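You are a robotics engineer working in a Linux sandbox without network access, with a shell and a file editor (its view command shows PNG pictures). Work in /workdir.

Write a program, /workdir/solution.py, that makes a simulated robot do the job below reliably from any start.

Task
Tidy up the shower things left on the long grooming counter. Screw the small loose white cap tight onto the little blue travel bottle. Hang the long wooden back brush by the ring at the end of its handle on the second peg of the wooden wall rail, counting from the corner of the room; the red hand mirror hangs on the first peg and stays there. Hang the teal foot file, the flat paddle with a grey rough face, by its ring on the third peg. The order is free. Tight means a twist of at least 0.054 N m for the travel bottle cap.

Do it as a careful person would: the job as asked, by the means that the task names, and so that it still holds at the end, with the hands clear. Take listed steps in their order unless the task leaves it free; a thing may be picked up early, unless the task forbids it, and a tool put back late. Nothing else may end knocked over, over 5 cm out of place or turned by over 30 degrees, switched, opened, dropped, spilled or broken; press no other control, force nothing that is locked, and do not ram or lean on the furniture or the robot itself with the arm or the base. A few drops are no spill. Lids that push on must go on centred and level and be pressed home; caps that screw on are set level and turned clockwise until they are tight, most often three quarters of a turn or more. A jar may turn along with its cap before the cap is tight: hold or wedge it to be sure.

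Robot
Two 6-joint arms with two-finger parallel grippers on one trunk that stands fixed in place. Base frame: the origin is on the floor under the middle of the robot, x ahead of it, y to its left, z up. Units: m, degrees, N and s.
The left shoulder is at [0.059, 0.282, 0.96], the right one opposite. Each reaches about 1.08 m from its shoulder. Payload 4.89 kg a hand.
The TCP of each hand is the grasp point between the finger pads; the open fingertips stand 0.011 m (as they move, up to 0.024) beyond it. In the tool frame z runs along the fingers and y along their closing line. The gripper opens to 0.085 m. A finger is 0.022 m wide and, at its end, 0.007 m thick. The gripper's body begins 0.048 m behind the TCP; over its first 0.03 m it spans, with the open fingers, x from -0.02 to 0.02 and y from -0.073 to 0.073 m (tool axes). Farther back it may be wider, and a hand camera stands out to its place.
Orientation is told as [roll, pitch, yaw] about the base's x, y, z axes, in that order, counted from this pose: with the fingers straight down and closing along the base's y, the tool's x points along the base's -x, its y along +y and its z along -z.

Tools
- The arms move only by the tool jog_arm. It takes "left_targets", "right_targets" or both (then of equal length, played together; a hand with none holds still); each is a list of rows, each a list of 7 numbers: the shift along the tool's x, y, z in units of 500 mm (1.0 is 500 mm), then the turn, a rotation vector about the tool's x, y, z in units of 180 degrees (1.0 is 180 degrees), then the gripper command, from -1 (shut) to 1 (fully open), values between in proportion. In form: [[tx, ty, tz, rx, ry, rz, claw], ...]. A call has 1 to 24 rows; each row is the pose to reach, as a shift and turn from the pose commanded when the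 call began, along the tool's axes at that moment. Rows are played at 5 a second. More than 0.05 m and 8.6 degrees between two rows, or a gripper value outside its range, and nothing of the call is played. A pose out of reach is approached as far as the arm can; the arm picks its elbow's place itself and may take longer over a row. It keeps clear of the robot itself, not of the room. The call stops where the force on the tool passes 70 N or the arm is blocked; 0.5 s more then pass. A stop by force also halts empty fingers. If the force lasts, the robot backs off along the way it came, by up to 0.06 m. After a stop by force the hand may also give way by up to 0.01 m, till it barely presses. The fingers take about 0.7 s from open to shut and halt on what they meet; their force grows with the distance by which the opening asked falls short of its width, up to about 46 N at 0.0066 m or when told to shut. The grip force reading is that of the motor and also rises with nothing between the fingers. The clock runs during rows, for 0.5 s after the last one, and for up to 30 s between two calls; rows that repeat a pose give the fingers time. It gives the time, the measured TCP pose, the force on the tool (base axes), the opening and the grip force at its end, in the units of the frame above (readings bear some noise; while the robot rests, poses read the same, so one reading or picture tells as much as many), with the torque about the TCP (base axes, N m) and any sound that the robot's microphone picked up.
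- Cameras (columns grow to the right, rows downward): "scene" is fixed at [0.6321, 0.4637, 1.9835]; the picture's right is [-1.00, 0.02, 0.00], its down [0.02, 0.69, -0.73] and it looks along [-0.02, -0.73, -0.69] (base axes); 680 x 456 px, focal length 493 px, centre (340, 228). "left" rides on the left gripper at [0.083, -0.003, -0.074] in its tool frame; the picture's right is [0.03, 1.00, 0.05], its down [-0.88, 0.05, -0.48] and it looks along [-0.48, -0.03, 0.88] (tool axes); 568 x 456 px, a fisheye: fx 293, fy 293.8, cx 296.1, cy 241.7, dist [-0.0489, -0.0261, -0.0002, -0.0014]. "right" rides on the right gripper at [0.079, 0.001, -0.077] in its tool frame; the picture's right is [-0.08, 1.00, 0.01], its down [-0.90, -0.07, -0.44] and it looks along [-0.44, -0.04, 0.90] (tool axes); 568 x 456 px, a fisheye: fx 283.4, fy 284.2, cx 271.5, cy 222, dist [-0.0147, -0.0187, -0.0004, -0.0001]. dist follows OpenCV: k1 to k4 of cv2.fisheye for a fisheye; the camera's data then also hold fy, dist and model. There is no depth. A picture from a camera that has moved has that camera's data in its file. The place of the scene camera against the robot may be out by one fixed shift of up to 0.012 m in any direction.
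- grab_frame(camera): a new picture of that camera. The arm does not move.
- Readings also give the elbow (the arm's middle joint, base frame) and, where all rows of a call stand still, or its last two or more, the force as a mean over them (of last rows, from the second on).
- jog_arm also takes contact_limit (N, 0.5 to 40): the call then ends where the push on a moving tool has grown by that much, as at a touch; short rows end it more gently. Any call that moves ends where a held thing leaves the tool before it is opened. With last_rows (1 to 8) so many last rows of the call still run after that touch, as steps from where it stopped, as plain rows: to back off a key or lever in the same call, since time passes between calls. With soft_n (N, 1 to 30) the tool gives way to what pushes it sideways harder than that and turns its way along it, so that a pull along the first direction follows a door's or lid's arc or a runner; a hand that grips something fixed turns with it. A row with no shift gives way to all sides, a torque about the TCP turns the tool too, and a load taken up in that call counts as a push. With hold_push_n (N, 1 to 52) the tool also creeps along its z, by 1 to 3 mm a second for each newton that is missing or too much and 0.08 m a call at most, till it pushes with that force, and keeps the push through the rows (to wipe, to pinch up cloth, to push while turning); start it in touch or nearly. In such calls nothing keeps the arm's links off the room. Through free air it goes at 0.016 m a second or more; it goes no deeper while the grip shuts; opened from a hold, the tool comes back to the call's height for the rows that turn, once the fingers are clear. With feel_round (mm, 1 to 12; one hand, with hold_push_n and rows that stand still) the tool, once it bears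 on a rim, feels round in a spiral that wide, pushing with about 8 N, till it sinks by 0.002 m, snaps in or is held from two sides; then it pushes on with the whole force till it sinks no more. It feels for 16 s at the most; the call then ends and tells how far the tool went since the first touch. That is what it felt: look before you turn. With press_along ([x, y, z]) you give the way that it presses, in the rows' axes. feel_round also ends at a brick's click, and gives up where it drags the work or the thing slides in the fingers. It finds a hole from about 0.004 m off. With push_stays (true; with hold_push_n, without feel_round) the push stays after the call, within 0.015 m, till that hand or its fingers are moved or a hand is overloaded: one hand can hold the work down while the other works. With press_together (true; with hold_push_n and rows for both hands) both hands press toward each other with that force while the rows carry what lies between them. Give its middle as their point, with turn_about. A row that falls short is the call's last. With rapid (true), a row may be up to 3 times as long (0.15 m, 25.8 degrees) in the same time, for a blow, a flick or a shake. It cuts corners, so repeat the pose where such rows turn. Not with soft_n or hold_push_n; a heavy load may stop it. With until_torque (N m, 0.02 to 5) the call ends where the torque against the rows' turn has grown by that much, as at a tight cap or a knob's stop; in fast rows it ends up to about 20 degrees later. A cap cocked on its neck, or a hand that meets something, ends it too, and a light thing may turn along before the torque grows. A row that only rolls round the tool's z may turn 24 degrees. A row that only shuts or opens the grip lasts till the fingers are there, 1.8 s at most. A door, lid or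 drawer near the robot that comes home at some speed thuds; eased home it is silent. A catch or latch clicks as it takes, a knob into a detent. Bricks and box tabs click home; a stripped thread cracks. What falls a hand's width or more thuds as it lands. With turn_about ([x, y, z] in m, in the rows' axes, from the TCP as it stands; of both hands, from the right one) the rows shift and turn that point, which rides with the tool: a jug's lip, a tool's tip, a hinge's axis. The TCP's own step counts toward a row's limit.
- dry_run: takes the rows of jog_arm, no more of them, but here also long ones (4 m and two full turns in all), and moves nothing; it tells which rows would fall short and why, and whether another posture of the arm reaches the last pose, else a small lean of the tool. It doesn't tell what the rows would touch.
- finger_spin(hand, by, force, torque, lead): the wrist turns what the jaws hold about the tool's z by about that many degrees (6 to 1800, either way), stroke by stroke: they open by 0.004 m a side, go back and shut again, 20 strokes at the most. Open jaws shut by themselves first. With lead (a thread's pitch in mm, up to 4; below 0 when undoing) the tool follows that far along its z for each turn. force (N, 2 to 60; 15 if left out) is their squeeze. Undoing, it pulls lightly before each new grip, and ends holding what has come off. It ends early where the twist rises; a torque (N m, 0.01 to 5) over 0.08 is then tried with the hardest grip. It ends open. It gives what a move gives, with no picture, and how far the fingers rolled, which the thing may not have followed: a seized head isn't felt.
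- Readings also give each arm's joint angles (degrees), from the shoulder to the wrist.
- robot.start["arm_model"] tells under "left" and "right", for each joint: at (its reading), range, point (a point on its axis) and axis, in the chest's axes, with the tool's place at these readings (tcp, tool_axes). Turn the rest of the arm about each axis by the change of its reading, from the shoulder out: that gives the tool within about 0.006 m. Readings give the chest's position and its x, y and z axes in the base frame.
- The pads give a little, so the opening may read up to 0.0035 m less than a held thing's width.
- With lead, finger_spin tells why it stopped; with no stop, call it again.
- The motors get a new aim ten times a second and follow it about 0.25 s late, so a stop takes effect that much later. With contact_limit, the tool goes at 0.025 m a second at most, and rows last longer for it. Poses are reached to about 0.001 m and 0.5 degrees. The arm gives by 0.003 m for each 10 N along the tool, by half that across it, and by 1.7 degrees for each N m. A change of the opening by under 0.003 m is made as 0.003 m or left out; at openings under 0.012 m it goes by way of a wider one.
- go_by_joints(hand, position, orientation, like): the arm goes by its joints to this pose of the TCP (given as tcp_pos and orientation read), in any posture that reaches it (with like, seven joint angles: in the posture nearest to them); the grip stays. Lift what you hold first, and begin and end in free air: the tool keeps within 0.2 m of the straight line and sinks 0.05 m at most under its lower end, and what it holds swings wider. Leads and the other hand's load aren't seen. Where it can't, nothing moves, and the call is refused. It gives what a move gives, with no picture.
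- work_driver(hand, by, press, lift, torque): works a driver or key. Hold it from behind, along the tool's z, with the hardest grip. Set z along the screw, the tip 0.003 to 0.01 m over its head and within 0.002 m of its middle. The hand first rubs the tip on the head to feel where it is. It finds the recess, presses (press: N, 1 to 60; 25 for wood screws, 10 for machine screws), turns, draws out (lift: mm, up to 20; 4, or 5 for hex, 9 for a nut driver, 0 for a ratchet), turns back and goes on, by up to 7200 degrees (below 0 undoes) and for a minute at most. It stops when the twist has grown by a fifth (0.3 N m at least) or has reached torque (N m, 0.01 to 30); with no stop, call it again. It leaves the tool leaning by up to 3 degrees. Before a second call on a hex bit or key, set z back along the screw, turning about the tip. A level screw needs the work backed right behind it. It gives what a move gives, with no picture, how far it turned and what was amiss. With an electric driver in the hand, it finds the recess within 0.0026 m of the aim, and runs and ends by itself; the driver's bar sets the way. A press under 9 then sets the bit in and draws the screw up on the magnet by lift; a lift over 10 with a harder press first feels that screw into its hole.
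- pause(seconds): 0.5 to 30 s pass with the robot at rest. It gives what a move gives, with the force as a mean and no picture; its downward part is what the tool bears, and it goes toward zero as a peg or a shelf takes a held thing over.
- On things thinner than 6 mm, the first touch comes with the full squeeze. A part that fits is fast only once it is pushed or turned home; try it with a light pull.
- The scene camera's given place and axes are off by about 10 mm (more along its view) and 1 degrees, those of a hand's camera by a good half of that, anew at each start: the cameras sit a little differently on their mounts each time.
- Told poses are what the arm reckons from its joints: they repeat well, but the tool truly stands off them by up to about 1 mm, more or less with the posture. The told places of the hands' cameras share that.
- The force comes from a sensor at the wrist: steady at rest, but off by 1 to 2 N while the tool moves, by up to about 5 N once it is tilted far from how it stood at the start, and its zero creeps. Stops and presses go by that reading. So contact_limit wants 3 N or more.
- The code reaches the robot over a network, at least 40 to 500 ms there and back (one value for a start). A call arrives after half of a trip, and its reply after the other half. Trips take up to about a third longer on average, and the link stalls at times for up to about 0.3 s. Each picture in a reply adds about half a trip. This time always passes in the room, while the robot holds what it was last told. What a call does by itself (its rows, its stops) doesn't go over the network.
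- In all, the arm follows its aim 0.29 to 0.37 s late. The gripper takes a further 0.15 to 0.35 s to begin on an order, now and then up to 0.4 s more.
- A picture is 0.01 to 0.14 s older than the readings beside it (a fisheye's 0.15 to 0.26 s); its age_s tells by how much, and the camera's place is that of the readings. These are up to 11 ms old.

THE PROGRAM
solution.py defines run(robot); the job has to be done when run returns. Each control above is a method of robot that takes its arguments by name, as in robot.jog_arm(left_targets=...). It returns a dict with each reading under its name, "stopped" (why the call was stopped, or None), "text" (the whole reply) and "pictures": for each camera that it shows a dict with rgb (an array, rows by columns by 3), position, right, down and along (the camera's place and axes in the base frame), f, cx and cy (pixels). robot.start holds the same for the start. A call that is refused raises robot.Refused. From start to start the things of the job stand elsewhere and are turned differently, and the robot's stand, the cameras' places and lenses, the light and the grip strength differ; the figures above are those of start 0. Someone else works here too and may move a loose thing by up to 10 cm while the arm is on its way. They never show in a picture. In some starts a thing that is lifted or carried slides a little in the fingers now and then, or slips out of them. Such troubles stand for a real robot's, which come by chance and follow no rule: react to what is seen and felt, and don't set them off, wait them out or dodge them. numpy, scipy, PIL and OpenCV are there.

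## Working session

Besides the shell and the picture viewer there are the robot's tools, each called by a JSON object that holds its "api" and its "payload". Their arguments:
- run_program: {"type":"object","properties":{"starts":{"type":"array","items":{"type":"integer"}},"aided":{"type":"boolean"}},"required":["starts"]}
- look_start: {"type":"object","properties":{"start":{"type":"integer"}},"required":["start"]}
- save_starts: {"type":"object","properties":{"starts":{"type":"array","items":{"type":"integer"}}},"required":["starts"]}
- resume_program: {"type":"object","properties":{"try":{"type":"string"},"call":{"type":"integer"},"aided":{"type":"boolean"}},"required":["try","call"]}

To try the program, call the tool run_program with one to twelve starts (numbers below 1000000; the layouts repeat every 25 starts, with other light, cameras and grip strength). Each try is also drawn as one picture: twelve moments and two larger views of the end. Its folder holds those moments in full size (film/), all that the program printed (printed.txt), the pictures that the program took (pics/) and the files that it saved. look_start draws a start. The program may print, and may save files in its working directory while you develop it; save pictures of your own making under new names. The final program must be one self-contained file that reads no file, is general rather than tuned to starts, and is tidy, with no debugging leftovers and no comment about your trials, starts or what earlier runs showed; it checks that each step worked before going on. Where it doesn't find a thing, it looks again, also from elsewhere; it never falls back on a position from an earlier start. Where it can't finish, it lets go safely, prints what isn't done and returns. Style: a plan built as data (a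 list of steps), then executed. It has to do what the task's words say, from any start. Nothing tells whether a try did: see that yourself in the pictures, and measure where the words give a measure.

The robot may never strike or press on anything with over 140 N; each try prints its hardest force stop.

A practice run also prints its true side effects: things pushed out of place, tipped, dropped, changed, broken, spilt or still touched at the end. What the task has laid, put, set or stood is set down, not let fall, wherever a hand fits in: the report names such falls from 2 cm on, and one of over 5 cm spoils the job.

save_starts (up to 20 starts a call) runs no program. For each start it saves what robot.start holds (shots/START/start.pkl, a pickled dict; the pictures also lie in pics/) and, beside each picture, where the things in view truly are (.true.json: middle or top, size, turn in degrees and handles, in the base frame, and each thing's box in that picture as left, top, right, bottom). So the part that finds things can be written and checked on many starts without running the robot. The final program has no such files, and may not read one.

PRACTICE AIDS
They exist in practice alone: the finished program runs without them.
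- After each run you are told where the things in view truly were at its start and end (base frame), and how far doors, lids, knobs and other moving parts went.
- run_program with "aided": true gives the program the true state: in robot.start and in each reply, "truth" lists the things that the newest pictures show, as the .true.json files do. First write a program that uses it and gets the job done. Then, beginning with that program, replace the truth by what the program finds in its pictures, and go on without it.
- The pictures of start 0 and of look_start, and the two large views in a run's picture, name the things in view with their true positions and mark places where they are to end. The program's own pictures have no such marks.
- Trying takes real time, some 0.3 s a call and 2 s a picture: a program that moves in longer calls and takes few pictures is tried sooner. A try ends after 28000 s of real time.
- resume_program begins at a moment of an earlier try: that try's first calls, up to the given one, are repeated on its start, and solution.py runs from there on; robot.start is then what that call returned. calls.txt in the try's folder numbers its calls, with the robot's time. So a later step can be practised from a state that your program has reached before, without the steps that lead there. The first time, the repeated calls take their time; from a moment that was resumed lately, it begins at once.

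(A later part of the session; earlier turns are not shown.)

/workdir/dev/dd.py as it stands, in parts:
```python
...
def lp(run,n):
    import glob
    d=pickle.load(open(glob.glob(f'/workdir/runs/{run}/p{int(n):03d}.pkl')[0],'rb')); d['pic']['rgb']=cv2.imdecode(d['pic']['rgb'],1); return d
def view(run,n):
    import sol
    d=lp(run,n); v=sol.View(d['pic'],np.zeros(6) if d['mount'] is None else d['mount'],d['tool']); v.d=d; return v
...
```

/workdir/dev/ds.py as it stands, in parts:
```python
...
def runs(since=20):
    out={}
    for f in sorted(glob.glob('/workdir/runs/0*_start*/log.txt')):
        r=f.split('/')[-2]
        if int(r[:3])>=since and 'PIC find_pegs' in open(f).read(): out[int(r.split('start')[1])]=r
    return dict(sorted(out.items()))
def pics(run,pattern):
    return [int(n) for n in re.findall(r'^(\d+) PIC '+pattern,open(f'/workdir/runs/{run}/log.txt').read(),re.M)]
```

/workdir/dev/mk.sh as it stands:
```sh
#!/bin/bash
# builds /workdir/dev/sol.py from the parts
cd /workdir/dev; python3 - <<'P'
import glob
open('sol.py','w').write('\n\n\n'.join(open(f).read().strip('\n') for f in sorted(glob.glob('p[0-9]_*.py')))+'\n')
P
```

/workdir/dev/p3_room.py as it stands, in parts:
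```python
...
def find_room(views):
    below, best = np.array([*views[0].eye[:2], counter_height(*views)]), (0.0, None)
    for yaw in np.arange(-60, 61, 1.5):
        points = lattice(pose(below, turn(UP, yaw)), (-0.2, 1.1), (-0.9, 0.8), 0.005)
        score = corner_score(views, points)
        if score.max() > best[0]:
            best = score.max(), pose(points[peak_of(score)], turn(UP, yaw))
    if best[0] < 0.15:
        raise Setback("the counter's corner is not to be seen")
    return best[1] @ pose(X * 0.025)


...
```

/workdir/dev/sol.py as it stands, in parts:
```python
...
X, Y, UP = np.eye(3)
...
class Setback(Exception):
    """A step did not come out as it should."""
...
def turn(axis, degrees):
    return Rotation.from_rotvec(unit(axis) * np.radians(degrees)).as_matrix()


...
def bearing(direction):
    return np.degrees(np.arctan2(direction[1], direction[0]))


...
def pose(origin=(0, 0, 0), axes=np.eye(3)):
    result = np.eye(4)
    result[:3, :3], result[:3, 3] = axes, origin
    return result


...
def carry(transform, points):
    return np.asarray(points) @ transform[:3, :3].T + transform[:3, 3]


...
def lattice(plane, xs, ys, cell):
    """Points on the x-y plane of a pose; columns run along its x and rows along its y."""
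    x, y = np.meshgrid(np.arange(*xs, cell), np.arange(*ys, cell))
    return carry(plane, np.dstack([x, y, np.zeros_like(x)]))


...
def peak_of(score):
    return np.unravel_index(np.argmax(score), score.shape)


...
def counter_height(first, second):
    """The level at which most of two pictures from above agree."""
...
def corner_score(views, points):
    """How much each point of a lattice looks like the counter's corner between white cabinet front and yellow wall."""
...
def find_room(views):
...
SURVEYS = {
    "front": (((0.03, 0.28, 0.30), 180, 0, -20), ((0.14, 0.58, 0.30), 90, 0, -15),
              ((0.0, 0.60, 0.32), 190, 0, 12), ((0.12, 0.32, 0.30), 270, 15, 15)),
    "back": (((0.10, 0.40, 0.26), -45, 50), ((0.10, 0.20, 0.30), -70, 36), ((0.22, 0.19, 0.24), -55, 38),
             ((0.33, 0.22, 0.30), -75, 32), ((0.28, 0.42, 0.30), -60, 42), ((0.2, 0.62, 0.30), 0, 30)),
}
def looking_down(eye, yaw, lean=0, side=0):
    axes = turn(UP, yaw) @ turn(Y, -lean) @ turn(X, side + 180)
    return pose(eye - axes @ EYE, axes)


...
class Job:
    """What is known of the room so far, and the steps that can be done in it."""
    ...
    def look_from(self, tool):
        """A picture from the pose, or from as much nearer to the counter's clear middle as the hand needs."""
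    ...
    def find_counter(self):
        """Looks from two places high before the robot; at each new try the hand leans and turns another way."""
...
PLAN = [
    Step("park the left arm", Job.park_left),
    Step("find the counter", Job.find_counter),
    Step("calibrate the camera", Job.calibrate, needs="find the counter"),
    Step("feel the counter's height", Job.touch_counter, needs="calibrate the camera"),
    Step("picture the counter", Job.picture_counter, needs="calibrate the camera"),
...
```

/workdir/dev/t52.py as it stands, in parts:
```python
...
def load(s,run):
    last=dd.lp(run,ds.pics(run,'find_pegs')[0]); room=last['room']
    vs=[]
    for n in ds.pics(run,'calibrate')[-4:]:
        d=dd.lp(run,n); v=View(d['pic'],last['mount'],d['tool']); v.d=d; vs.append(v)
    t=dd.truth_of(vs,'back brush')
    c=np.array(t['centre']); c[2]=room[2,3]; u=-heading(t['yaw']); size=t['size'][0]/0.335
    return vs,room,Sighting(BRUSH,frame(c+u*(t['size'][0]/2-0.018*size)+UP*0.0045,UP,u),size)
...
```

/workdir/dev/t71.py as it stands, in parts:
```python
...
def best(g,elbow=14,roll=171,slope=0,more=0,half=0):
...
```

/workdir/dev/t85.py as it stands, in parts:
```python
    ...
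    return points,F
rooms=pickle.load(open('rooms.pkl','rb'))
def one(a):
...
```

```bash
cd /workdir/dev; cat tr.py | head -40; python3 - <<'E'
import dd,ds
r=ds.runs()[8]
T={t['name']:t for n in ds.pics(r,'(?:find_pegs|find_counter)') for t in dd.lp(r,n)['truth']}
for k,t in T.items(): print(k,{a:b for a,b in t.items() if a in('centre','top','yaw','size')})
E
```

```text
from base import *
import pickle, json, glob
def truth(s):
    out={}
    for f in sorted(glob.glob(f'/workdir/shots/{s}/pics/*.true.json')):
        d=json.load(open(f))
        for t in (d if isinstance(d,list) else d.get('things',d.get('truth'))): out[t['name']]=t
    return out
def get(T,k): return next((v for n,v in T.items() if k in n),None)
def room_of(T):
    p2,p3=np.array(get(T,'second')['top']),np.array(get(T,'third')['top']); z0=get(T,'back brush')['foot_top_z'][0]
    a=unit(p2-p3); n=np.cross(UP,a); o=p2-0.33*a-0.05*n; o[2]=z0
    return pose(o,np.column_stack([a,n,UP]))
if __name__=='__main__':
    np.set_printoptions(precision=3,suppress=True,linewidth=200)
    for s in range(14):
        T=truth(s); room=room_of(T); S=pickle.load(open(f'/workdir/shots/{s}/start.pkl','rb')); I=np.linalg.inv(room)
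        print(s,'o',room[:3,3],'yaw %.0f'%np.degrees(np.arctan2(room[1,0],room[0,0])),'R',np.array(S['right_tcp_pos']),S['right_orientation'],carry(I,S['right_tcp_pos']),'L',np.array(S['left_tcp_pos']),'root',carry(I,[0.06,-0.42,0.96]),'Lroot',carry(I,[0.06,0.42,0.96]))
    print(list(truth(0)))
    for n,t in truth(9).items(): print(t)
travel shampoo bottle {'centre': [0.652, 0.213, 0.902], 'size': [0.03, 0.03, 0.081], 'yaw': 9.0}
back brush {'centre': [0.847, -0.149, 0.874], 'size': [0.336, 0.062, 0.025], 'yaw': -94.0}
second peg {'top': [1.01, -0.4, 1.345], 'size': [0.008, 0.06], 'yaw': -173.0}
pumice foot file {'centre': [0.755, -0.162, 0.866], 'size': [0.202, 0.042, 0.009], 'yaw': -76.0}
third peg {'top': [0.901, -0.413, 1.345], 'size': [0.008, 0.06], 'yaw': -173.0}
hand mirror {'centre': [1.119, -0.387, 1.248], 'size': [0.21, 0.092, 0.009], 'yaw': 153.0}
curling iron clamp {'centre': [0.963, -0.253, 0.9]}
curling iron {'centre': [0.964, -0.266, 0.877], 'size': [0.277, 0.044, 0.032], 'yaw': -83.0}
nail lamp start button {'centre': [1.156, -0.181, 0.96]}
rechargeable battery {'centre': [1.056, -0.147, 0.887], 'size': [0.014, 0.014, 0.05], 'yaw': -83.0}
nail lamp {'centre': [1.18, -0.132, 0.91], 'size': [0.19, 0.15, 0.098], 'yaw': -83.0}
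battery tester {'centre': [1.089, -0.294, 0.877], 'size': [0.085, 0.075, 0.031], 'yaw': -83.0}
nail lamp plug {'centre': [1.361, -0.191, 1.001], 'size': [0.026, 0.03, 0.026], 'yaw': -83.0}
gel nail tip stand {'centre': [1.038, -0.086, 0.877], 'size': [0.028, 0.028, 0.031], 'yaw': 7.0}
```

```bash
cd /workdir/dev; cat > t87.py <<'E'
import sol,dd,ds,pickle,numpy as np,sys
sys.path.insert(0,'bak'); import sol_034 as old
from sol import *
from multiprocessing import Pool
rooms=pickle.load(open('rooms.pkl','rb'))
def true_room(run):
    T={t['name']:t for n in ds.pics(run,'find_pegs') for t in dd.lp(run,n)['truth']}; p=T['second peg']
    A=turn(UP,p['yaw']+180); k=np.linalg.norm(np.subtract(p['top'],T['third peg']['top']))/.11
    return pose(p['top']-A@(0.33*k,0.05,0),A),k
def one(a):
    s,run=a
    vs=[dd.view(run,n) for n in ds.pics(run,'find_counter')][:2]
    T,k=true_room(run); y=bearing(T[:3,0]); yaws=np.arange(-60,61,1.5); yaws=yaws[abs(yaws-y)<7]
    h=counter_height(*vs); below=np.array([*vs[0].eye[:2],h]); best=(0,None)
    for yaw in yaws:
        points = lattice(pose(below, turn(UP, yaw)), (-0.2, 1.1), (-0.9, 0.8), 0.005); score=corner_score(vs,points)
        if score.max()>best[0]: best=score.max(),pose(points[peak_of(score)], turn(UP, yaw))@pose(X*.025)
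    out=[s,k]
    for R in (old.find_room(vs,h,yaws),best[1]):
        d=np.linalg.inv(T)@R; out+=[d[0,3]*1000,d[1,3]*1000,bearing(d[:3,0]),carry(d,(0,.45,0))[0]*1000,carry(d,(.33,0,0))[1]*1000]
    return out
if __name__=='__main__':
    with Pool(2) as P: res=np.array(P.map(one,ds.runs().items()))
    print('k, old x y yaw x45 y33, new ...')
    for n,f in (('min',np.min),('mean',np.mean),('max',np.max),('std',np.std)): print(n,f(res,axis=0)[1:])
E
time OMP_NUM_THREADS=1 python3 t87.py
```

```text
k, old x y yaw x45 y33, new ...
min [  1.  -34.9  -4.6  -2.5 -24.4 -10.7 -28.  -13.6  -1.5 -31.9  -7.8]
mean [  1.  -12.3   9.3  -0.5  -8.5   6.6  -9.5   7.9   0.2 -10.8   8.8]
max [ 1.  18.2 30.5  1.5 10.3 24.8 11.2 24.4  2.5  9.7 26.4]
std [0.  9.6 7.3 0.9 6.7 7.5 7.4 7.7 0.7 7.6 7.4]
real	0m43.456s
user	1m20.757s
sys	0m1.205s
```

```bash
cd /workdir/dev; grep -n -B22 -A12 "fingers met something" /workdir/runs/034_start12/log.txt | cut -c1-230; echo; grep -h "thread r {'contact_limit': 6}" /workdir/runs/034_*/log.txt | cut -c1-200
```

```text
104-      TRUE ack brush [1043.0, -483.0, 1176.0] (-166.0, 90) in hand [-241.1, -240.9, -188.6]
105-93 PIC find>seek>survey
106-94 179.3 seek>survey>travel r  [815.2, -49.6, 1078.6] q6 102.7 F [-0.2, 0.2, 1.2] Mz -0.02 w 0.0853 0.1 
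107-96 PIC find>seek>survey
108-97 184.8 seek>survey>travel r  [726.3, 39.8, 1098.0] q6 14.6 F [0.6, -0.3, 0.7] Mz -0.02 w 0.0853 0.0 
109-99 PIC find>seek>survey
110-100 189.7 seek>survey>travel r  [804.9, -173.6, 1060.6] q6 -85.0 F [0.3, 0.6, 1.5] Mz -0.04 w 0.0853 0.1 
111-102 PIC find>seek>survey
112-   = find_on_counter FILE [801.7, -213.6, 857.8] yaw 70.0 size 0.999 support 0.94 in hand [-14.3, 59.9, 197.4] 1.2s
113-   = find_on_counter BOTTLE [719.1, 80.4, 853.3] yaw 0.0 size 0.987 support 0.96 in hand [-304.8, 97.5, 110.9] 1.3s
114-103 198.8 pick_by_handle>follow>travel r  [786.5, -256.9, 1002.1] q6 52.1 F [0.3, 0.1, 1.3] Mz -0.01 w 0.036 0.0 
115-104 201.5 pick_by_handle>follow>travel r  [774.2, -289.0, 982.7] q6 109.6 F [0.2, 0.1, 0.4] Mz 0.01 w 0.036 0.8 
116-106 PIC hang>pick_by_handle>follow
117-   = find_on_counter FILE [801.3, -213.1, 857.8] yaw 69.8 size 0.997 support 0.89 in hand [80.1, 0.5, 125.4] 0.2s
118-108 PIC hang>pick_by_handle
119-   = find_on_counter None
120-109 206.6 pick_by_handle>take>travel r  [781.0, -269.7, 976.3] q6 111.7 F [-0.1, -0.2, 0.0] Mz 0.0 w 0.036 0.0 
121-110 208.1 hang>pick_by_handle>take r  [779.8, -268.9, 926.5] q6 111.6 F [-0.1, -0.1, 0.1] Mz 0.02 w 0.036 0.0 
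122-112 PIC pick_by_handle>take>confirm
123-   = fit FILE [801.4, -213.0, 857.8] yaw 69.9 size 0.990 support 0.81 in hand [59.9, 0.7, 68.8] 0.0s
124-113 213.1 hang>pick_by_handle>take r {'contact_limit': 5} [781.4, -269.4, 884.4] q6 111.5 F [0.7, 0.7, 1.1] Mz 0.02 w 0.036 0.4 stopped in row 13 (right hand): the force on the tool changed by as much as was asked; the command
125-      TRUE foot file [785.0, -348.0, 857.0] (-107.0, 0) in hand [-72.7, 30.5, 27.0]
126:!!!! hang the foot file: the fingers met something beside the foot file
127-114 214.6 recover>let_go>grip r  [781.3, -269.4, 884.4] q6 111.5 F [0.7, 0.5, 0.5] Mz 0.0 w 0.052 0.1 
128-115 217.6 recover>rise>glide r  [781.2, -269.4, 998.0] q6 111.5 F [0.3, 0.2, -0.1] Mz -0.02 w 0.052 0.0 
129-116 222.0 seek>survey>travel r  [794.1, -195.3, 1090.9] q6 -4.3 F [-0.3, 0.1, 0.2] Mz -0.03 w 0.0848 0.0 
130-118 PIC find>seek>survey
131-119 227.1 seek>survey>travel r  [834.4, -28.3, 1089.3] q6 104.1 F [-0.2, 0.5, 1.5] Mz -0.03 w 0.0848 0.1 
132-121 PIC find>seek>survey
133-122 232.8 seek>survey>travel r  [723.7, 46.2, 1108.1] q6 5.9 F [0.8, 0.2, 0.5] Mz -0.04 w 0.0848 0.0 
134-124 PIC find>seek>survey
135-125 237.4 seek>survey>travel r  [824.0, -151.4, 1069.9] q6 -83.5 F [0.5, 0.6, 1.3] Mz -0.04 w 0.0848 0.0 
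136-127 PIC find>seek>survey
137-   = find_on_counter FILE [808.4, -269.9, 857.8] yaw 73.5 size 0.998 support 0.92 in hand [58.1, 85.2, 220.7] 0.8s
138-   = find_on_counter BOTTLE [719.1, 80.3, 853.3] yaw 0.0 size 0.989 support 0.93 in hand [-287.0, 121.8, 119.8] 1.1s

82 153.1 hang>thread r {'contact_limit': 6} [981.1, -469.8, 1237.4] q6 166.2 F [1.8, 1.2, 1.9] Mz -0.29 w 0.02 89.3 
83 156.3 hang>thread r {'contact_limit': 6} [1016.5, -476.2, 1220.5] q6 169.3 F [1.2, 1.7, 2.4] Mz -0.26 w 0.02 89.3 
150 288.5 hang>thread r {'contact_limit': 6} [918.6, -479.8, 1276.6] q6 -169.2 F [1.7, 1.2, 2.9] Mz -0.28 w 0.0168 90.6 
151 289.8 hang>thread r {'contact_limit': 6} [920.6, -478.6, 1276.4] q6 -167.4 F [1.6, 1.0, 2.4] Mz -0.25 w 0.0168 89.7 
82 161.7 hang>thread r {'contact_limit': 6} [987.9, -442.3, 1252.8] q6 167.2 F [-2.2, -1.7, -0.2] Mz 0.42 w 0.0201 35.2 
83 165.4 hang>thread r {'contact_limit': 6} [1029.2, -450.0, 1228.2] q6 169.4 F [-1.6, -2.7, -0.9] Mz 0.5 w 0.0201 35.1 
125 254.8 hang>thread r {'contact_limit': 6} [937.5, -448.6, 1283.9] q6 -165.0 F [-2.1, -1.5, -0.2] Mz 0.38 w 0.0168 34.5 
126 256.1 hang>thread r {'contact_limit': 6} [938.9, -447.8, 1282.7] q6 -162.5 F [-2.6, -1.3, -0.1] Mz 0.43 w 0.0168 34.3 
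84 141.6 hang>thread r {'contact_limit': 6} [333.4, -957.5, 1273.8] q6 -163.7 F [-1.8, 1.7, -0.7] Mz 0.3 w 0.0199 63.7 
85 142.7 hang>thread r {'contact_limit': 6} [336.9, -957.8, 1273.5] q6 -160.0 F [-2.3, 1.8, -0.2] Mz 0.38 w 0.0199 63.9 
126 216.8 hang>thread r {'contact_limit': 6} [248.3, -895.7, 1294.4] q6 -165.4 F [-1.3, 1.3, 0.3] Mz 0.24 w 0.0168 63.3 
127 218.2 hang>thread r {'contact_limit': 6} [250.2, -895.4, 1295.7] q6 -160.3 F [-1.9, 1.5, -0.1] Mz 0.33 w 0.0168 63.6 
82 143.2 hang>thread r {'contact_limit': 6} [980.0, -548.8, 1238.7] q6 164.7 F [-0.9, -0.8, -1.3] Mz 0.19 w 0.0201 85.8 
83 146.2 hang>thread r {'contact_limit': 6} [1013.8, -557.5, 1221.3] q6 170.1 F [-1.4, -1.1, -1.3] Mz 0.27 w 0.0201 85.1 
127 235.0 hang>thread r {'contact_limit': 6} [919.8, -562.6, 1277.9] q6 -169.0 F [-1.0, -0.8, -0.9] Mz 0.19 w 0.0167 86.2 
128 236.1 hang>thread r {'contact_limit': 6} [921.3, -563.0, 1277.4] q6 -165.5 F [-0.5, -1.2, -1.1] Mz 0.15 w 0.0167 85.0 
109 186.9 hang>thread r {'contact_limit': 6} [975.4, -501.1, 1238.0] q6 167.3 F [-0.7, 3.1, 1.0] Mz -0.16 w 0.02 87.4 
110 189.5 hang>thread r {'contact_limit': 6} [1005.2, -510.4, 1227.0] q6 169.9 F [-1.2, 3.5, 1.0] Mz -0.18 w 0.02 87.3 
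152 269.9 hang>thread r {'contact_limit': 6} [899.5, -507.8, 1289.4] q6 -159.6 F [-0.4, 2.3, 1.8] Mz -0.11 w 0.0168 88.0 
153 271.0 hang>thread r {'contact_limit': 6} [901.2, -507.3, 1290.2] q6 -157.5 F [-0.4, 2.7, 2.0] Mz -0.12 w 0.0168 87.4 
82 141.9 hang>thread r {'contact_limit': 6} [968.2, -370.0, 1232.5] q6 168.4 F [1.8, -0.2, -1.1] Mz -0.21 w 0.0201 58.0 
83 143.5 hang>thread r {'contact_limit': 6} [981.0, -370.5, 1229.9] q6 170.1 F [1.7, 0.0, -0.8] Mz -0.2 w 0.0201 57.6 
125 220.0 hang>thread r {'contact_limit': 6} [882.6, -390.3, 1285.0] q6 -167.7 F [1.1, 0.4, -0.1] Mz -0.18 w 0.0167 57.6 
126 221.2 hang>thread r {'contact_limit': 6} [883.3, -388.0, 1285.6] q6 -165.1 F [0.9, 0.0, -0.5] Mz -0.15 w 0.0167 57.6 
82 163.1 hang>thread r {'contact_limit': 6} [970.8, -606.0, 1233.0] q6 168.0 F [0.3, 1.4, 0.8] Mz -0.13 w 0.0201 73.5 
83 165.7 hang>thread r {'contact_limit': 6} [992.7, -615.5, 1225.1] q6 170.8 F [-0.5, 0.6, 2.3] Mz -0.01 w 0.0201 73.7 
125 250.1 hang>thread r {'contact_limit': 6} [889.2, -620.0, 1282.2] q6 -166.8 F [0.2, 1.6, 1.3] Mz -0.11 w 0.0167 73.2 
126 251.6 hang>thread r {'contact_limit': 6} [890.7, -618.8, 1283.4] q6 -163.6 F [-0.2, 0.2, 1.7] Mz 0.03 w 0.0167 73.4 
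106 207.0 hang>thread r {'contact_limit': 6} [987.0, -451.9, 1253.8] q6 162.9 F [2.4, -1.0, -1.5] Mz -0.32 w 0.0199 60.6 
107 210.4 hang>thread r {'contact_limit': 6} [1025.0, -452.4, 1230.7] q6 169.0 F [2.1, -1.7, -1.3] Mz -0.17 w 0.0199 60.5 
149 297.4 hang>thread r {'contact_limit': 6} [937.1, -448.6, 1284.0] q6 -164.0 F [2.5, -1.5, -0.3] Mz -0.29 w 0.0168 60.6 
150 298.8 hang>thread r {'contact_limit': 6} [937.5, -448.4, 1283.5] q6 -162.8 F [2.8, -1.2, -0.4] Mz -0.38 w 0.0168 61.1 
```

```bash
cd /workdir/dev; time python3 fake.py 2>&1 | tail -20; cat res.py
```

```text
0 t 368 102 q5 151 apart 0.18 [-0.024, 0.055, -0.004, 0.152, 0.062, 0.032, 0.108, 0.067] ['0[27.0, 8.0, 0.0]>[24.0, 8.0, 0.0] 0.2s 0.0s', '1[27.0, 8.0, 0.0]>[22.5, 8.0, 0.0] 0.2s 0.0s', 'All done.']
1 t 371 104 q5 150 apart 0.18 [0.049, 0.082, 0.006, 0.153, 0.06, 0.018, 0.09, 0.213] ['0[33.0, 8.0, 0.0]>[28.5, 8.0, 0.0] 0.4s 0.0s', '1[33.0, 8.0, 0.0]>[28.5, 8.0, 0.0] 0.4s 0.0s', 'All done.']
2 t 375 102 q5 151 apart 0.18 [0.076, 0.118, 0.037, 0.141, 0.066, 0.058, 0.09, 0.213] ['0[18.0, 8.0, 0.0]>[12.0, 8.0, 0.0] 0.1s 0.0s', '1[15.0, 8.0, 0.0]>[9.0, 8.0, 0.0] 0.0s 0.0s', 'All done.']
3 t 474 134 q5 151 apart 0.18 [-0.024, 0.078, 0.004, 0.154, 0.061, 0.021, 0.119, 0.078] ['0[31.5, 8.0, 0.0]>[28.5, 8.0, 0.0] 0.3s 0.0s', '1[31.5, 8.0, 0.0]>[27.0, 8.0, 0.0] 0.4s 0.0s', 'carry 0.066', 'All done.']
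4 t 473 134 q5 151 apart 0.18 [-0.024, 0.06, -0.005, 0.15, 0.06, 0.025, 0.09, 0.109] ['0[30.0, 8.0, 0.0]>[25.5, 8.0, 0.0] 0.3s 0.0s', '1[30.0, 8.0, 0.0]>[25.5, 8.0, 0.0] 0.3s 0.0s', 'carry 0.060', 'All done.']
5 t 375 104 q5 151 apart 0.18 [0.059, 0.076, 0.005, 0.178, 0.08, 0.019, 0.152, 0.207] ['0[34.5, 8.0, 8.0]>[36.0, 8.0, 0.0] 0.5s 0.0s', '1[30.0, 8.0, 0.0]>[25.5, 8.0, 0.0] 0.3s 0.0s', 'All done.']
6 t 371 104 q5 151 apart 0.18 [0.026, 0.074, 0.002, 0.151, 0.06, 0.021, 0.09, 0.211] ['0[31.5, 8.0, 0.0]>[27.0, 8.0, 0.0] 0.4s 0.0s', '1[31.5, 8.0, 0.0]>[27.0, 8.0, 0.0] 0.4s 0.0s', 'All done.']
7 t 361 100 q5 151 apart 0.18 [-0.024, 0.056, -0.005, 0.15, 0.061, 0.029, 0.09, 0.049] ['0[28.5, 8.0, 0.0]>[24.0, 8.0, 0.0] 0.3s 0.0s', '1[27.0, 8.0, 0.0]>[22.5, 8.0, 0.0] 0.2s 0.0s', 'All done.']
8 t 367 103 q5 151 apart 0.18 [0.073, 0.08, 0.007, 0.167, 0.07, 0.015, 0.152, 0.148] ['0[33.0, 8.0, 4.0]>[34.5, 8.0, 0.0] 0.4s 0.0s', '1[33.0, 8.0, 0.0]>[30.0, 8.0, 0.0] 0.4s 0.0s', 'All done.']
9 t 370 104 q5 151 apart 0.18 [0.02, 0.075, 0.003, 0.152, 0.06, 0.022, 0.09, 0.191] ['0[31.5, 8.0, 0.0]>[27.0, 8.0, 0.0] 0.4s 0.0s', '1[31.5, 8.0, 0.0]>[27.0, 8.0, 0.0] 0.4s 0.0s', 'All done.']
10 t 367 102 q5 151 apart 0.18 [-0.022, 0.057, -0.004, 0.15, 0.061, 0.03, 0.09, 0.087] ['0[28.5, 8.0, 0.0]>[24.0, 8.0, 0.0] 0.3s 0.0s', '1[27.0, 8.0, 0.0]>[22.5, 8.0, 0.0] 0.2s 0.0s', 'All done.']
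11 t 372 104 q5 150 apart 0.18 [-0.024, 0.074, 0.005, 0.154, 0.06, 0.015, 0.087, 0.049] ['0[34.5, 8.0, 0.0]>[30.0, 8.0, 0.0] 0.5s 0.0s', '1[34.5, 8.0, 0.0]>[30.0, 8.0, 0.0] 0.5s 0.0s', 'All done.']
12 t 374 103 q5 151 apart 0.18 [0.05, 0.058, -0.006, 0.163, 0.063, 0.008, 0.162, 0.174] ['0FAR[28.5, 8.0, 24.0]>[40.5, 4.0, 4.0] 0.5s 0.1s', '1[28.5, 8.0, 0.0]>[25.5, 8.0, 0.0] 0.3s 0.0s', 'All done.']
13 t 368 102 q5 151 apart 0.18 [-0.024, 0.067, 0.013, 0.189, 0.094, 0.042, 0.124, 0.031] ['0[30.0, 12.0, 0.0]>[30.0, 12.0, 0.0] 0.4s 0.0s', '1[21.0, 8.0, 0.0]>[18.0, 8.0, 0.0] 0.1s 0.0s', 'All done.']
# usage: res.py RUN first_step  -> solution.py that takes up a run's knowledge at a resumed moment
import sys,pickle,base64,cv2,numpy as np,dd,ds
run,first=sys.argv[1],int(sys.argv[2]); k=int(run.split('start')[1])%25
st=pickle.load(open(f'/workdir/shots/{k}/start.pkl','rb'))
P=[]
for n in ds.pics(run,'calibrate')[-4:]+ds.pics(run,'picture_counter')[-6:]:
    d=dd.lp(run,n); d['pic']['rgb']=cv2.imencode('.jpg',d['pic']['rgb'],[cv2.IMWRITE_JPEG_QUALITY,90])[1]; P.append((d['pic'],d['tool']))
d=dd.lp(run,ds.pics(run,'hang>')[0])
S=dict(P=P,room=d['room'],mount=d['mount'],pegs=d['pegs'],model={k:st[k] for k in ('arm_model','chest position')})
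open('../solution.py','w').write(open('sol.py').read()+f'''
import pickle, base64
_K = pickle.loads(base64.b64decode({base64.b64encode(pickle.dumps(S))!r}))
_init = Job.__init__
def _resumed(job, robot):
    robot.start = dict(robot.start, **_K["model"])
    _init(job, robot)
    job.room, job.pegs, job.left_rest = _K["room"], _K["pegs"], job.left.tool
    job.calibration = Calibration(job.room); job.calibration.mount = _K["mount"]
    job.first_pictures = [View(dict(p, rgb=cv2.imdecode(p["rgb"], 1)), _K["mount"], t) for p, t in _K["P"]]
    job.moved = {{BRUSH.name, FILE.name}}; job.unhung = set([BRUSH.name, FILE.name][{first}-6:])
Job.__init__ = _resumed
PLAN[:] = [replace(s, needs=None, tries=5) for s in PLAN[{first}:{int(sys.argv[3])}]]
'''+open('wrap.py').read())
real	1m7.498s
user	1m7.488s
sys	0m0.080s
```

```bash
cd /workdir/dev; cp sol.py bak/sol_035.py; cat > x5.py <<'E'

_cal, _fr = Job.calibrate, find_room
def find_room(views):
    R = _fr(views)
    pts = lattice(R, (-0.3, 0.6), (-0.3, 1.0), 0.005)
    print("room", (R[:3, 3] * 1000).round(), round(bearing(R[:3, 0]), 1), "score", corner_score(views, pts).max().round(2))
    return R
def _failing(job):
    if job.retry % 3 == 2:
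        job.find_counter()
        job.look_from(job.room @ looking_down(np.array(SURVEYS["front"][job.retry // 3][0]), *SURVEYS["front"][job.retry // 3][1:]))
    if job.retry < 11:
        raise Setback("-")
PLAN[:] = PLAN[:2] + [replace(PLAN[2], name="c", action=_failing)]
E
cat sol.py x5.py > ../solution.py
```

```text
(no output)
```

{"api": "run_program", "payload": {"starts": [65,77,33,1]}}

```text
start 65: the program ran to its end; ended at 89 s after 56 calls; force stops 0; side effects: none; picture: runs/035_start65/film.png
truly, at the start (base frame, m): travel shampoo bottle middle [0.797, -0.02, 0.899], turned 45.0 degrees; back brush middle [0.913, -0.197, 0.871], turned -88.0 degrees; second peg top [1.065, -0.467, 1.342], turned -176.0 degrees; pumice foot file middle [0.821, -0.227, 0.863], turned -100.0 degrees; third peg top [0.955, -0.475, 1.342], turned -176.0 degrees
truly, at the end (base frame, m): travel shampoo bottle middle [0.797, -0.02, 0.899], turned 45.0 degrees; back brush middle [0.913, -0.197, 0.871], turned -88.0 degrees; second peg top [1.065, -0.467, 1.342], turned -176.0 degrees; pumice foot file middle [0.821, -0.227, 0.863], turned -100.0 degrees; third peg top [0.955, -0.475, 1.342], turned -176.0 degrees; travel bottle cap middle [0.791, 0.037, 0.865], turned -16.0 degrees; gel nail tip stand middle [1.062, -0.152, 0.874], turned 27.0 degrees; curling iron clamp middle [1.025, -0.318, 0.897], turned to -0.0 degrees (shut 0.0, open 22.0); sponge middle [1.0, 0.025, 0.873]; gel nail tip stand middle [1.087, -0.068, 0.874], turned -38.0 degrees; rechargeable battery middle [1.092, -0.261, 0.884], turned -41.0 degrees; rechargeable battery middle [1.108, -0.215, 0.884], turned -73.0 degrees; curling iron middle [1.026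, -0.331, 0.874], turned -86.0 degrees; gel nail tip stand middle [1.126, -0.149, 0.874], turned 21.0 degrees; rechargeable battery middle [1.136, -0.251, 0.884], turned -44.0 degrees; curling iron switch middle [1.033, -0.429, 0.892], slid to 0.0 (shut 0.0, open 0.012)
truly, parts that move: curling iron clamp turns from 0 (shut) to 22 (open) degrees: -0 at the start, -0 to -0 on the way, -0 at the end; right counter top drawer slides from 0 (shut) to 504 (open) mm: 34.7 at the start, 34.7 to 34.7 on the way, 34.7 at the end; curling iron switch slides from 0 (shut) to 12 (open) mm: 0 at the start, 0 to 0 on the way, 0 at the end
room [ 737. -540.  850.] 6.0 score 0.46
c: -
c: -
room [ 736. -540.  850.] 6.0 score 0.52
c: -
c: -
c: -
room [ 738. -544.  850.] 6.0 score 0.51
c: -
c: -
c: -
room [ 737. -542.  850.] 6.0 score 0.5
c: -
c: -
c: -
room [ 741. -541.  850.] 6.0 score 0.5
All done.

start 77: the program ran to its end; ended at 96 s after 54 calls; force stops 0; side effects: none; picture: runs/035_start77/film.png
truly, at the start (base frame, m): travel shampoo bottle middle [0.409, -0.428, 0.908], turned 112.0 degrees; back brush middle [0.399, -0.705, 0.88], turned -143.0 degrees; second peg top [0.321, -0.991, 1.351], turned 140.0 degrees; pumice foot file middle [0.321, -0.645, 0.872], turned -143.0 degrees; third peg top [0.236, -0.921, 1.351], turned 140.0 degrees
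truly, at the end (base frame, m): travel shampoo bottle middle [0.409, -0.428, 0.908], turned 112.0 degrees; back brush middle [0.399, -0.705, 0.88], turned -143.0 degrees; second peg top [0.321, -0.991, 1.351], turned 140.0 degrees; pumice foot file middle [0.321, -0.645, 0.872], turned -143.0 degrees; third peg top [0.236, -0.921, 1.351], turned 140.0 degrees
truly, parts that move: curling iron clamp turns from 0 (shut) to 22 (open) degrees: -0 at the start, -0 to -0 on the way, -0 at the end; curling iron switch slides from 0 (shut) to 12 (open) mm: 0 at the start, 0 to 0 on the way, 0 at the end
room [  43. -817.  875.] -40.5 score 0.25
c: -
c: -
room [  35. -815.  875.] -40.5 score 0.28
c: -
c: -
c: -
room [  42. -810.  875.] -40.5 score 0.53
c: -
c: -
c: -
room [  44. -818.  875.] -40.5 score 0.26
c: -
c: -
c: -
c: the counter's corner is not to be seen
All done.

start 33: the program ran to its end; ended at 86 s after 56 calls; force stops 0; side effects: none; picture: runs/035_start33/film.png
truly, at the start (base frame, m): travel shampoo bottle middle [0.652, 0.213, 0.902], turned 9.0 degrees; back brush middle [0.847, -0.149, 0.874], turned -94.0 degrees; second peg top [1.01, -0.4, 1.345], turned -173.0 degrees; pumice foot file middle [0.755, -0.162, 0.866], turned -76.0 degrees; third peg top [0.901, -0.413, 1.345], turned -173.0 degrees
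truly, at the end (base frame, m): travel shampoo bottle middle [0.652, 0.213, 0.902], turned 9.0 degrees; back brush middle [0.847, -0.149, 0.874], turned -94.0 degrees; second peg top [1.01, -0.4, 1.345], turned -173.0 degrees; pumice foot file middle [0.755, -0.162, 0.866], turned -76.0 degrees; third peg top [0.901, -0.413, 1.345], turned -173.0 degrees; travel bottle cap middle [0.705, 0.082, 0.868], turned 7.0 degrees; curling iron clamp middle [0.963, -0.253, 0.9], turned to -0.0 degrees (shut 0.0, open 22.0); sponge middle [0.922, 0.088, 0.876]; gel nail tip stand middle [1.034, -0.05, 0.877], turned 7.0 degrees; gel nail tip stand middle [1.038, -0.086, 0.877], turned 7.0 degrees; curling iron middle [0.964, -0.266, 0.877], turned -83.0 degrees; gel nail tip stand middle [1.03, -0.014, 0.877], turned 7.0 degrees; rechargeable battery middle [1.056, -0.147, 0.887], turned -83.0 degrees; rechargeable battery middle [1.06, -0.177, 0.887], turned -83.0 degrees; rechargeable battery middle [1.063, -0.207, 0.887], turned -83.0 degrees; curling iron switch middle [0.976, -0.363, 0.895], slid to 0.0 (shut 0.0, open 0.012)
truly, parts that move: curling iron clamp turns from 0 (shut) to 22 (open) degrees: -0 at the start, -0 to -0 on the way, -0 at the end; right counter top drawer slides from 0 (shut) to 504 (open) mm: 73.9 at the start, 73.9 to 73.9 on the way, 73.9 at the end; curling iron switch slides from 0 (shut) to 12 (open) mm: 0 at the start, 0 to 0 on the way, 0 at the end
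room [ 680. -489.  865.] 7.5 score 0.28
c: -
c: -
room [ 669. -497.  865.] 6.0 score 0.24
c: -
c: -
c: -
room [ 671. -489.  860.] 6.0 score 0.36
c: -
c: -
c: -
room [ 676. -486.  870.] 7.5 score 0.28
c: -
c: -
c: -
room [ 667. -484.  865.] 6.0 score 0.28
All done.

start 1: the program ran to its end; ended at 91 s after 56 calls; force stops 0; side effects: none; picture: runs/035_start1/film.png
truly, at the start (base frame, m): travel shampoo bottle middle [0.618, -0.284, 0.908], turned 146.0 degrees; back brush middle [0.807, -0.26, 0.88], turned -90.0 degrees; second peg top [0.934, -0.544, 1.352], turned 179.0 degrees; pumice foot file middle [0.708, -0.304, 0.872], turned -78.0 degrees; third peg top [0.824, -0.542, 1.352], turned 179.0 degrees
truly, at the end (base frame, m): travel shampoo bottle middle [0.618, -0.284, 0.908], turned 146.0 degrees; back brush middle [0.807, -0.26, 0.88], turned -90.0 degrees; second peg top [0.934, -0.544, 1.352], turned 179.0 degrees; pumice foot file middle [0.708, -0.304, 0.872], turned -78.0 degrees; third peg top [0.824, -0.542, 1.352], turned 179.0 degrees; travel bottle cap middle [0.7, -0.032, 0.875], turned 4.0 degrees; sponge middle [0.915, -0.049, 0.883]; curling iron clamp middle [0.908, -0.393, 0.906], turned to -0.0 degrees (shut 0.0, open 22.0); rechargeable battery middle [0.968, -0.289, 0.893], turned -111.0 degrees; gel nail tip stand middle [0.971, -0.188, 0.883], turned -35.0 degrees; rechargeable battery middle [0.971, -0.335, 0.893], turned -133.0 degrees; curling iron middle [0.907, -0.405, 0.884], turned -91.0 degrees; gel nail tip stand middle [1.023, -0.261, 0.883], turned 51.0 degrees; gel nail tip stand middle [1.028, -0.127, 0.883], turned -47.0 degrees; rechargeable battery middle [1.012, -0.347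, 0.893], turned -93.0 degrees; curling iron switch middle [0.905, -0.504, 0.902], slid to 0.0 (shut 0.0, open 0.012)
truly, parts that move: curling iron clamp turns from 0 (shut) to 22 (open) degrees: -0 at the start, -0 to -0 on the way, -0 at the end; curling iron switch slides from 0 (shut) to 12 (open) mm: 0 at the start, 0 to 0 on the way, 0 at the end
room [ 584. -570.  885.] -1.5 score 0.36
c: -
c: -
room [ 579. -572.  880.] -1.5 score 0.39
c: -
c: -
c: -
room [ 577. -574.  880.] -1.5 score 0.45
c: -
c: -
c: -
room [ 580. -573.  885.] -1.5 score 0.35
c: -
c: -
c: -
room [ 584. -575.  880.] -1.5 score 0.38
All done.
```

```bash
cd /workdir/dev; sed -i 's/if best\[0\] < 0.15:/if best[0] < 0.1:/' p3_room.py; ./mk.sh; sed -i "s#shots/{k}/start.pkl#shots/{k if k<14 else 0}/start.pkl#" res.py; python3 res.py 033_start17 7 8; sed -n 255,264p /workdir/runs/032_start17/calls.txt | cut -c1-160; cat /workdir/runs/032_start17/printed.txt
```

```text
255 424.0 s jog_arm
256 429.2 s jog_arm
257 432.1 s jog_arm
258 436.9 s jog_arm
259 438.0 s pause
260 438.1 s grab_frame
261 441.6 s jog_arm
262 442.7 s pause
263 442.8 s grab_frame
264 446.6 s jog_arm
hang the back brush: stopped in row 11 (right hand): the held thing left the tool; the commanded pose is now the measured one
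hang the foot file: stopped in row 10 (right hand): the held thing left the tool; the commanded pose is now the measured one
hang the foot file: stopped in row 5 (right hand): the held thing left the tool; the commanded pose is now the measured one
hang the foot file: stopped in row 5 (right hand): the held thing left the tool; the commanded pose is now the measured one
screw the cap on: the cap has slipped
screw the cap on: the cap is not where it was
All done.
```

{"api": "resume_program", "payload": {"try": "032_start17", "call": 259, "aided": true}}

```text
start 17: the program ran to its end; ended at 789 s after 219 calls; force stops 0; side effects: none; picture: runs/036_start17/film.png
truly, at the start (base frame, m): travel shampoo bottle middle [0.694, -0.2, 0.901], turned -16.0 degrees; back brush middle [0.871, -0.393, 0.873], turned -96.0 degrees; second peg top [0.985, -0.685, 1.344], turned 176.0 degrees; pumice foot file middle [0.767, -0.432, 0.865], turned -95.0 degrees; third peg top [0.875, -0.677, 1.344], turned 176.0 degrees
truly, at the end (base frame, m): travel shampoo bottle middle [0.694, -0.2, 0.901], turned -16.0 degrees; back brush middle [0.985, -0.676, 1.183], turned -175.0 degrees; second peg top [0.985, -0.685, 1.344], turned 176.0 degrees; pumice foot file middle [0.938, -0.7, 0.872], turned 168.0 degrees; third peg top [0.875, -0.677, 1.344], turned 176.0 degrees; travel bottle cap middle [0.776, -0.154, 0.867], turned -4.0 degrees; sponge middle [0.99, -0.189, 0.875]; bangle middle [1.0, 0.026, 0.865], turned -4.0 degrees; comb middle [1.053, -0.073, 0.863], turned -91.0 degrees; toothbrush middle [1.051, -0.118, 0.868], turned -96.0 degrees; rinse cup middle [1.108, 0.064, 0.903], turned -94.0 degrees; measuring jug middle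 [1.036, 0.186, 0.928], turned 66.0 degrees; gel nail tip stand middle [1.077, -0.31, 0.876], turned -4.0 degrees; gel nail tip stand middle [1.074, -0.346, 0.876], turned -4.0 degrees; electric toothbrush power button middle [1.242, -0.103, 0.977], slid to -0.0 (shut 0.0, open 0.003); electric toothbrush power button middle [1.246, -0.049, 0.977], slid to -0.0 (shut 0.0, open 0.003)
truly, parts that move: curling iron clamp turns from 0 (shut) to 22 (open) degrees: -0 at the start, -0 to -0 on the way, -0 at the end; curling iron switch slides from 0 (shut) to 12 (open) mm: 0 at the start, 0 to 0 on the way, 0 at the end; right counter top drawer slides from 0 (shut) to 504 (open) mm: 0 at the start, 0 to 0 on the way, 0 at the end; battery tester test button slides from 0 (shut) to 3 (open) mm: -0 at the start, -0 to -0 on the way, -0 at the end; nail lamp start button slides from 0 (shut) to 3 (open) mm: -0 at the start, -0 to -0 on the way, -0 at the end; electric toothbrush power button slides from 0 (shut) to 3 (open) mm: -0 at the start, -0 to -0 on the way, -0 at the end
hang the foot file: the foot file cannot be reached
hang the foot file: the foot file cannot be reached
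hang the foot file: the foot file cannot be reached
hang the foot file: the foot file cannot be reached
hang the foot file: the foot file cannot be reached
Not done: hang the foot file
```

```bash
cd /workdir/dev; grep -v "PIC\|survey>travel\|seek>travel" /workdir/runs/036_start17/log.txt | cut -c1-200 | head -40; grep -n -A28 "def drag_by_head" bak/sol_032.py
```

```text
      TRUE oo bottle [694.0, -200.0, 901.0] (-16.0, 0) in hand [80.6, 109.1, 239.8]
      TRUE ack brush [985.0, -676.0, 1183.0] (-175.0, 90) in hand [-246.4, -216.5, -181.9]
      TRUE foot file [938.0, -700.0, 872.0] (168.0, 164) in hand [-201.9, -350.3, 100.2]
      TRUE ottle cap [776.0, -154.0, 867.0] (-4.0, 0) in hand [2.4, 146.4, 289.7]
   = find_on_counter None
   = find_fallen FILE [1018.1, -716.7, 875.4] yaw -11.8 size 1.000 support 0.94 in hand [104.4, 616.0, 270.9] 6.1s
   = find_on_counter BOTTLE [692.7, -199.6, 860.8] yaw 0.0 size 0.992 support 0.92 in hand [-218.8, 126.6, 99.0] 1.2s
!!!! hang the foot file: the foot file cannot be reached
43 503.5 recover>let_go>grip r  [843.8, -83.0, 1053.8] q6 -160.9 F [0.5, -1.1, -1.0] Mz 0.08 w 0.0853 0.2 
   = find_on_counter None
   = find_fallen FILE [1017.9, -716.2, 876.0] yaw -11.7 size 1.000 support 0.94 in hand [102.9, 616.3, 269.0] 5.8s
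   = find_on_counter BOTTLE [692.6, -199.6, 860.8] yaw 0.0 size 0.991 support 0.94 in hand [-219.1, 126.4, 97.9] 1.3s
!!!! hang the foot file: the foot file cannot be reached
87 574.5 recover>let_go>grip r  [843.5, -83.1, 1053.7] q6 -161.0 F [0.3, -0.9, -1.2] Mz 0.1 w 0.0853 0.1 
   = find_on_counter None
   = find_fallen FILE [1018.2, -716.5, 875.6] yaw -11.7 size 1.000 support 0.93 in hand [102.8, 616.9, 268.9] 5.7s
   = find_on_counter BOTTLE [692.7, -199.7, 860.8] yaw 0.0 size 0.988 support 0.93 in hand [-219.2, 127.2, 96.7] 1.2s
!!!! hang the foot file: the foot file cannot be reached
131 646.9 recover>let_go>grip r  [843.9, -82.8, 1053.4] q6 -161.0 F [0.8, -1.5, -1.5] Mz 0.14 w 0.0853 0.1 
   = find_on_counter None
   = find_fallen FILE [1018.2, -716.3, 875.9] yaw -11.6 size 1.000 support 0.94 in hand [105.9, 615.4, 270.4] 5.7s
   = find_on_counter BOTTLE [692.6, -199.8, 860.8] yaw 0.0 size 0.998 support 0.95 in hand [-218.6, 127.9, 97.1] 1.2s
!!!! hang the foot file: the foot file cannot be reached
175 717.7 recover>let_go>grip r  [843.6, -83.0, 1053.4] q6 -160.7 F [0.2, -1.5, -1.5] Mz 0.13 w 0.0853 0.0 
   = find_on_counter None
   = find_fallen FILE [1018.1, -716.2, 875.9] yaw -11.7 size 1.000 support 0.93 in hand [105.9, 616.3, 269.4] 5.5s
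   = find_on_counter BOTTLE [692.5, -199.8, 860.8] yaw 0.0 size 0.990 support 0.95 in hand [-219.6, 129.0, 98.0] 1.7s
!!!! hang the foot file: the foot file cannot be reached
219 788.7 recover>let_go>grip r  [844.4, -82.6, 1054.8] q6 -160.7 F [1.4, -1.2, -1.1] Mz 0.11 w 0.0853 0.1 
!!!! Not done: hang the foot file
1307:    def drag_by_head(self, thing, bottle):
1308-        """Presses the shut fingertips on a long thing's head and draws it toward the clear middle of the counter."""
1309-        self.blocked.clear()
1310-        head = carry(thing.place, -X * (thing.shape.length - 0.04)) + UP * 0.012
1311-        toward = bearing(self.hub(0)[:3, 3] - head)
1312-        pull = heading(toward) * 0.13
1313-        for lean, aside in itertools.product(range(14, 55, 5), (0, 15, -15, 30, -30)):
1314-            press = frame(head, turn(heading(toward + aside + 90), lean) @ -UP, UP) @ pose(-UP * FINGERTIPS)
1315-            if self.has_room(*(shifted(press, by) for by in (UP * 0.05, -UP * 0.005, pull))):
1316-                break
1317-        else:
1318-            raise Setback(f"the {thing.shape.name} cannot be reached")
1319-        if not all(clear_of(tool, bottle) for tool in line(press, shifted(press, pull))):
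1320-            self.clear_bottle_from(head, 0.42)
1321-        self.right.opening, self.overview = 0.0, {}
1322-        self.travel(shifted(press, UP * 0.11 + pull / 2))
1323-        self.right.move(shifted(press, UP * 0.04), 0.02)
1324-        if not self.right.move(shifted(press, -UP * 0.01), 0.003, contact_limit=3):
1325-            raise Setback(f"the {thing.shape.name} was not felt")
1326-        down = -self.right.tool[2, :3]
1327-        self.right.move(shifted(self.right.tool, pull), 0.006, hold_push_n=4, press_along=down.tolist())
1328-        self.rise(CARRY)
1329-
1330-    def pick_by_handle(self, shape):
1331-        def hover(sighting):
1332-            return above(carry(sighting.place, -X * (shape.grasp + 0.02)), HOVER, bearing(sighting.place[:3, 0]))
1333-
1334-        for _ in range(5):
1335-            thing, bottle = self.find(shape), find_on_counter(self.survey(), BOTTLE.name, self.room)
```

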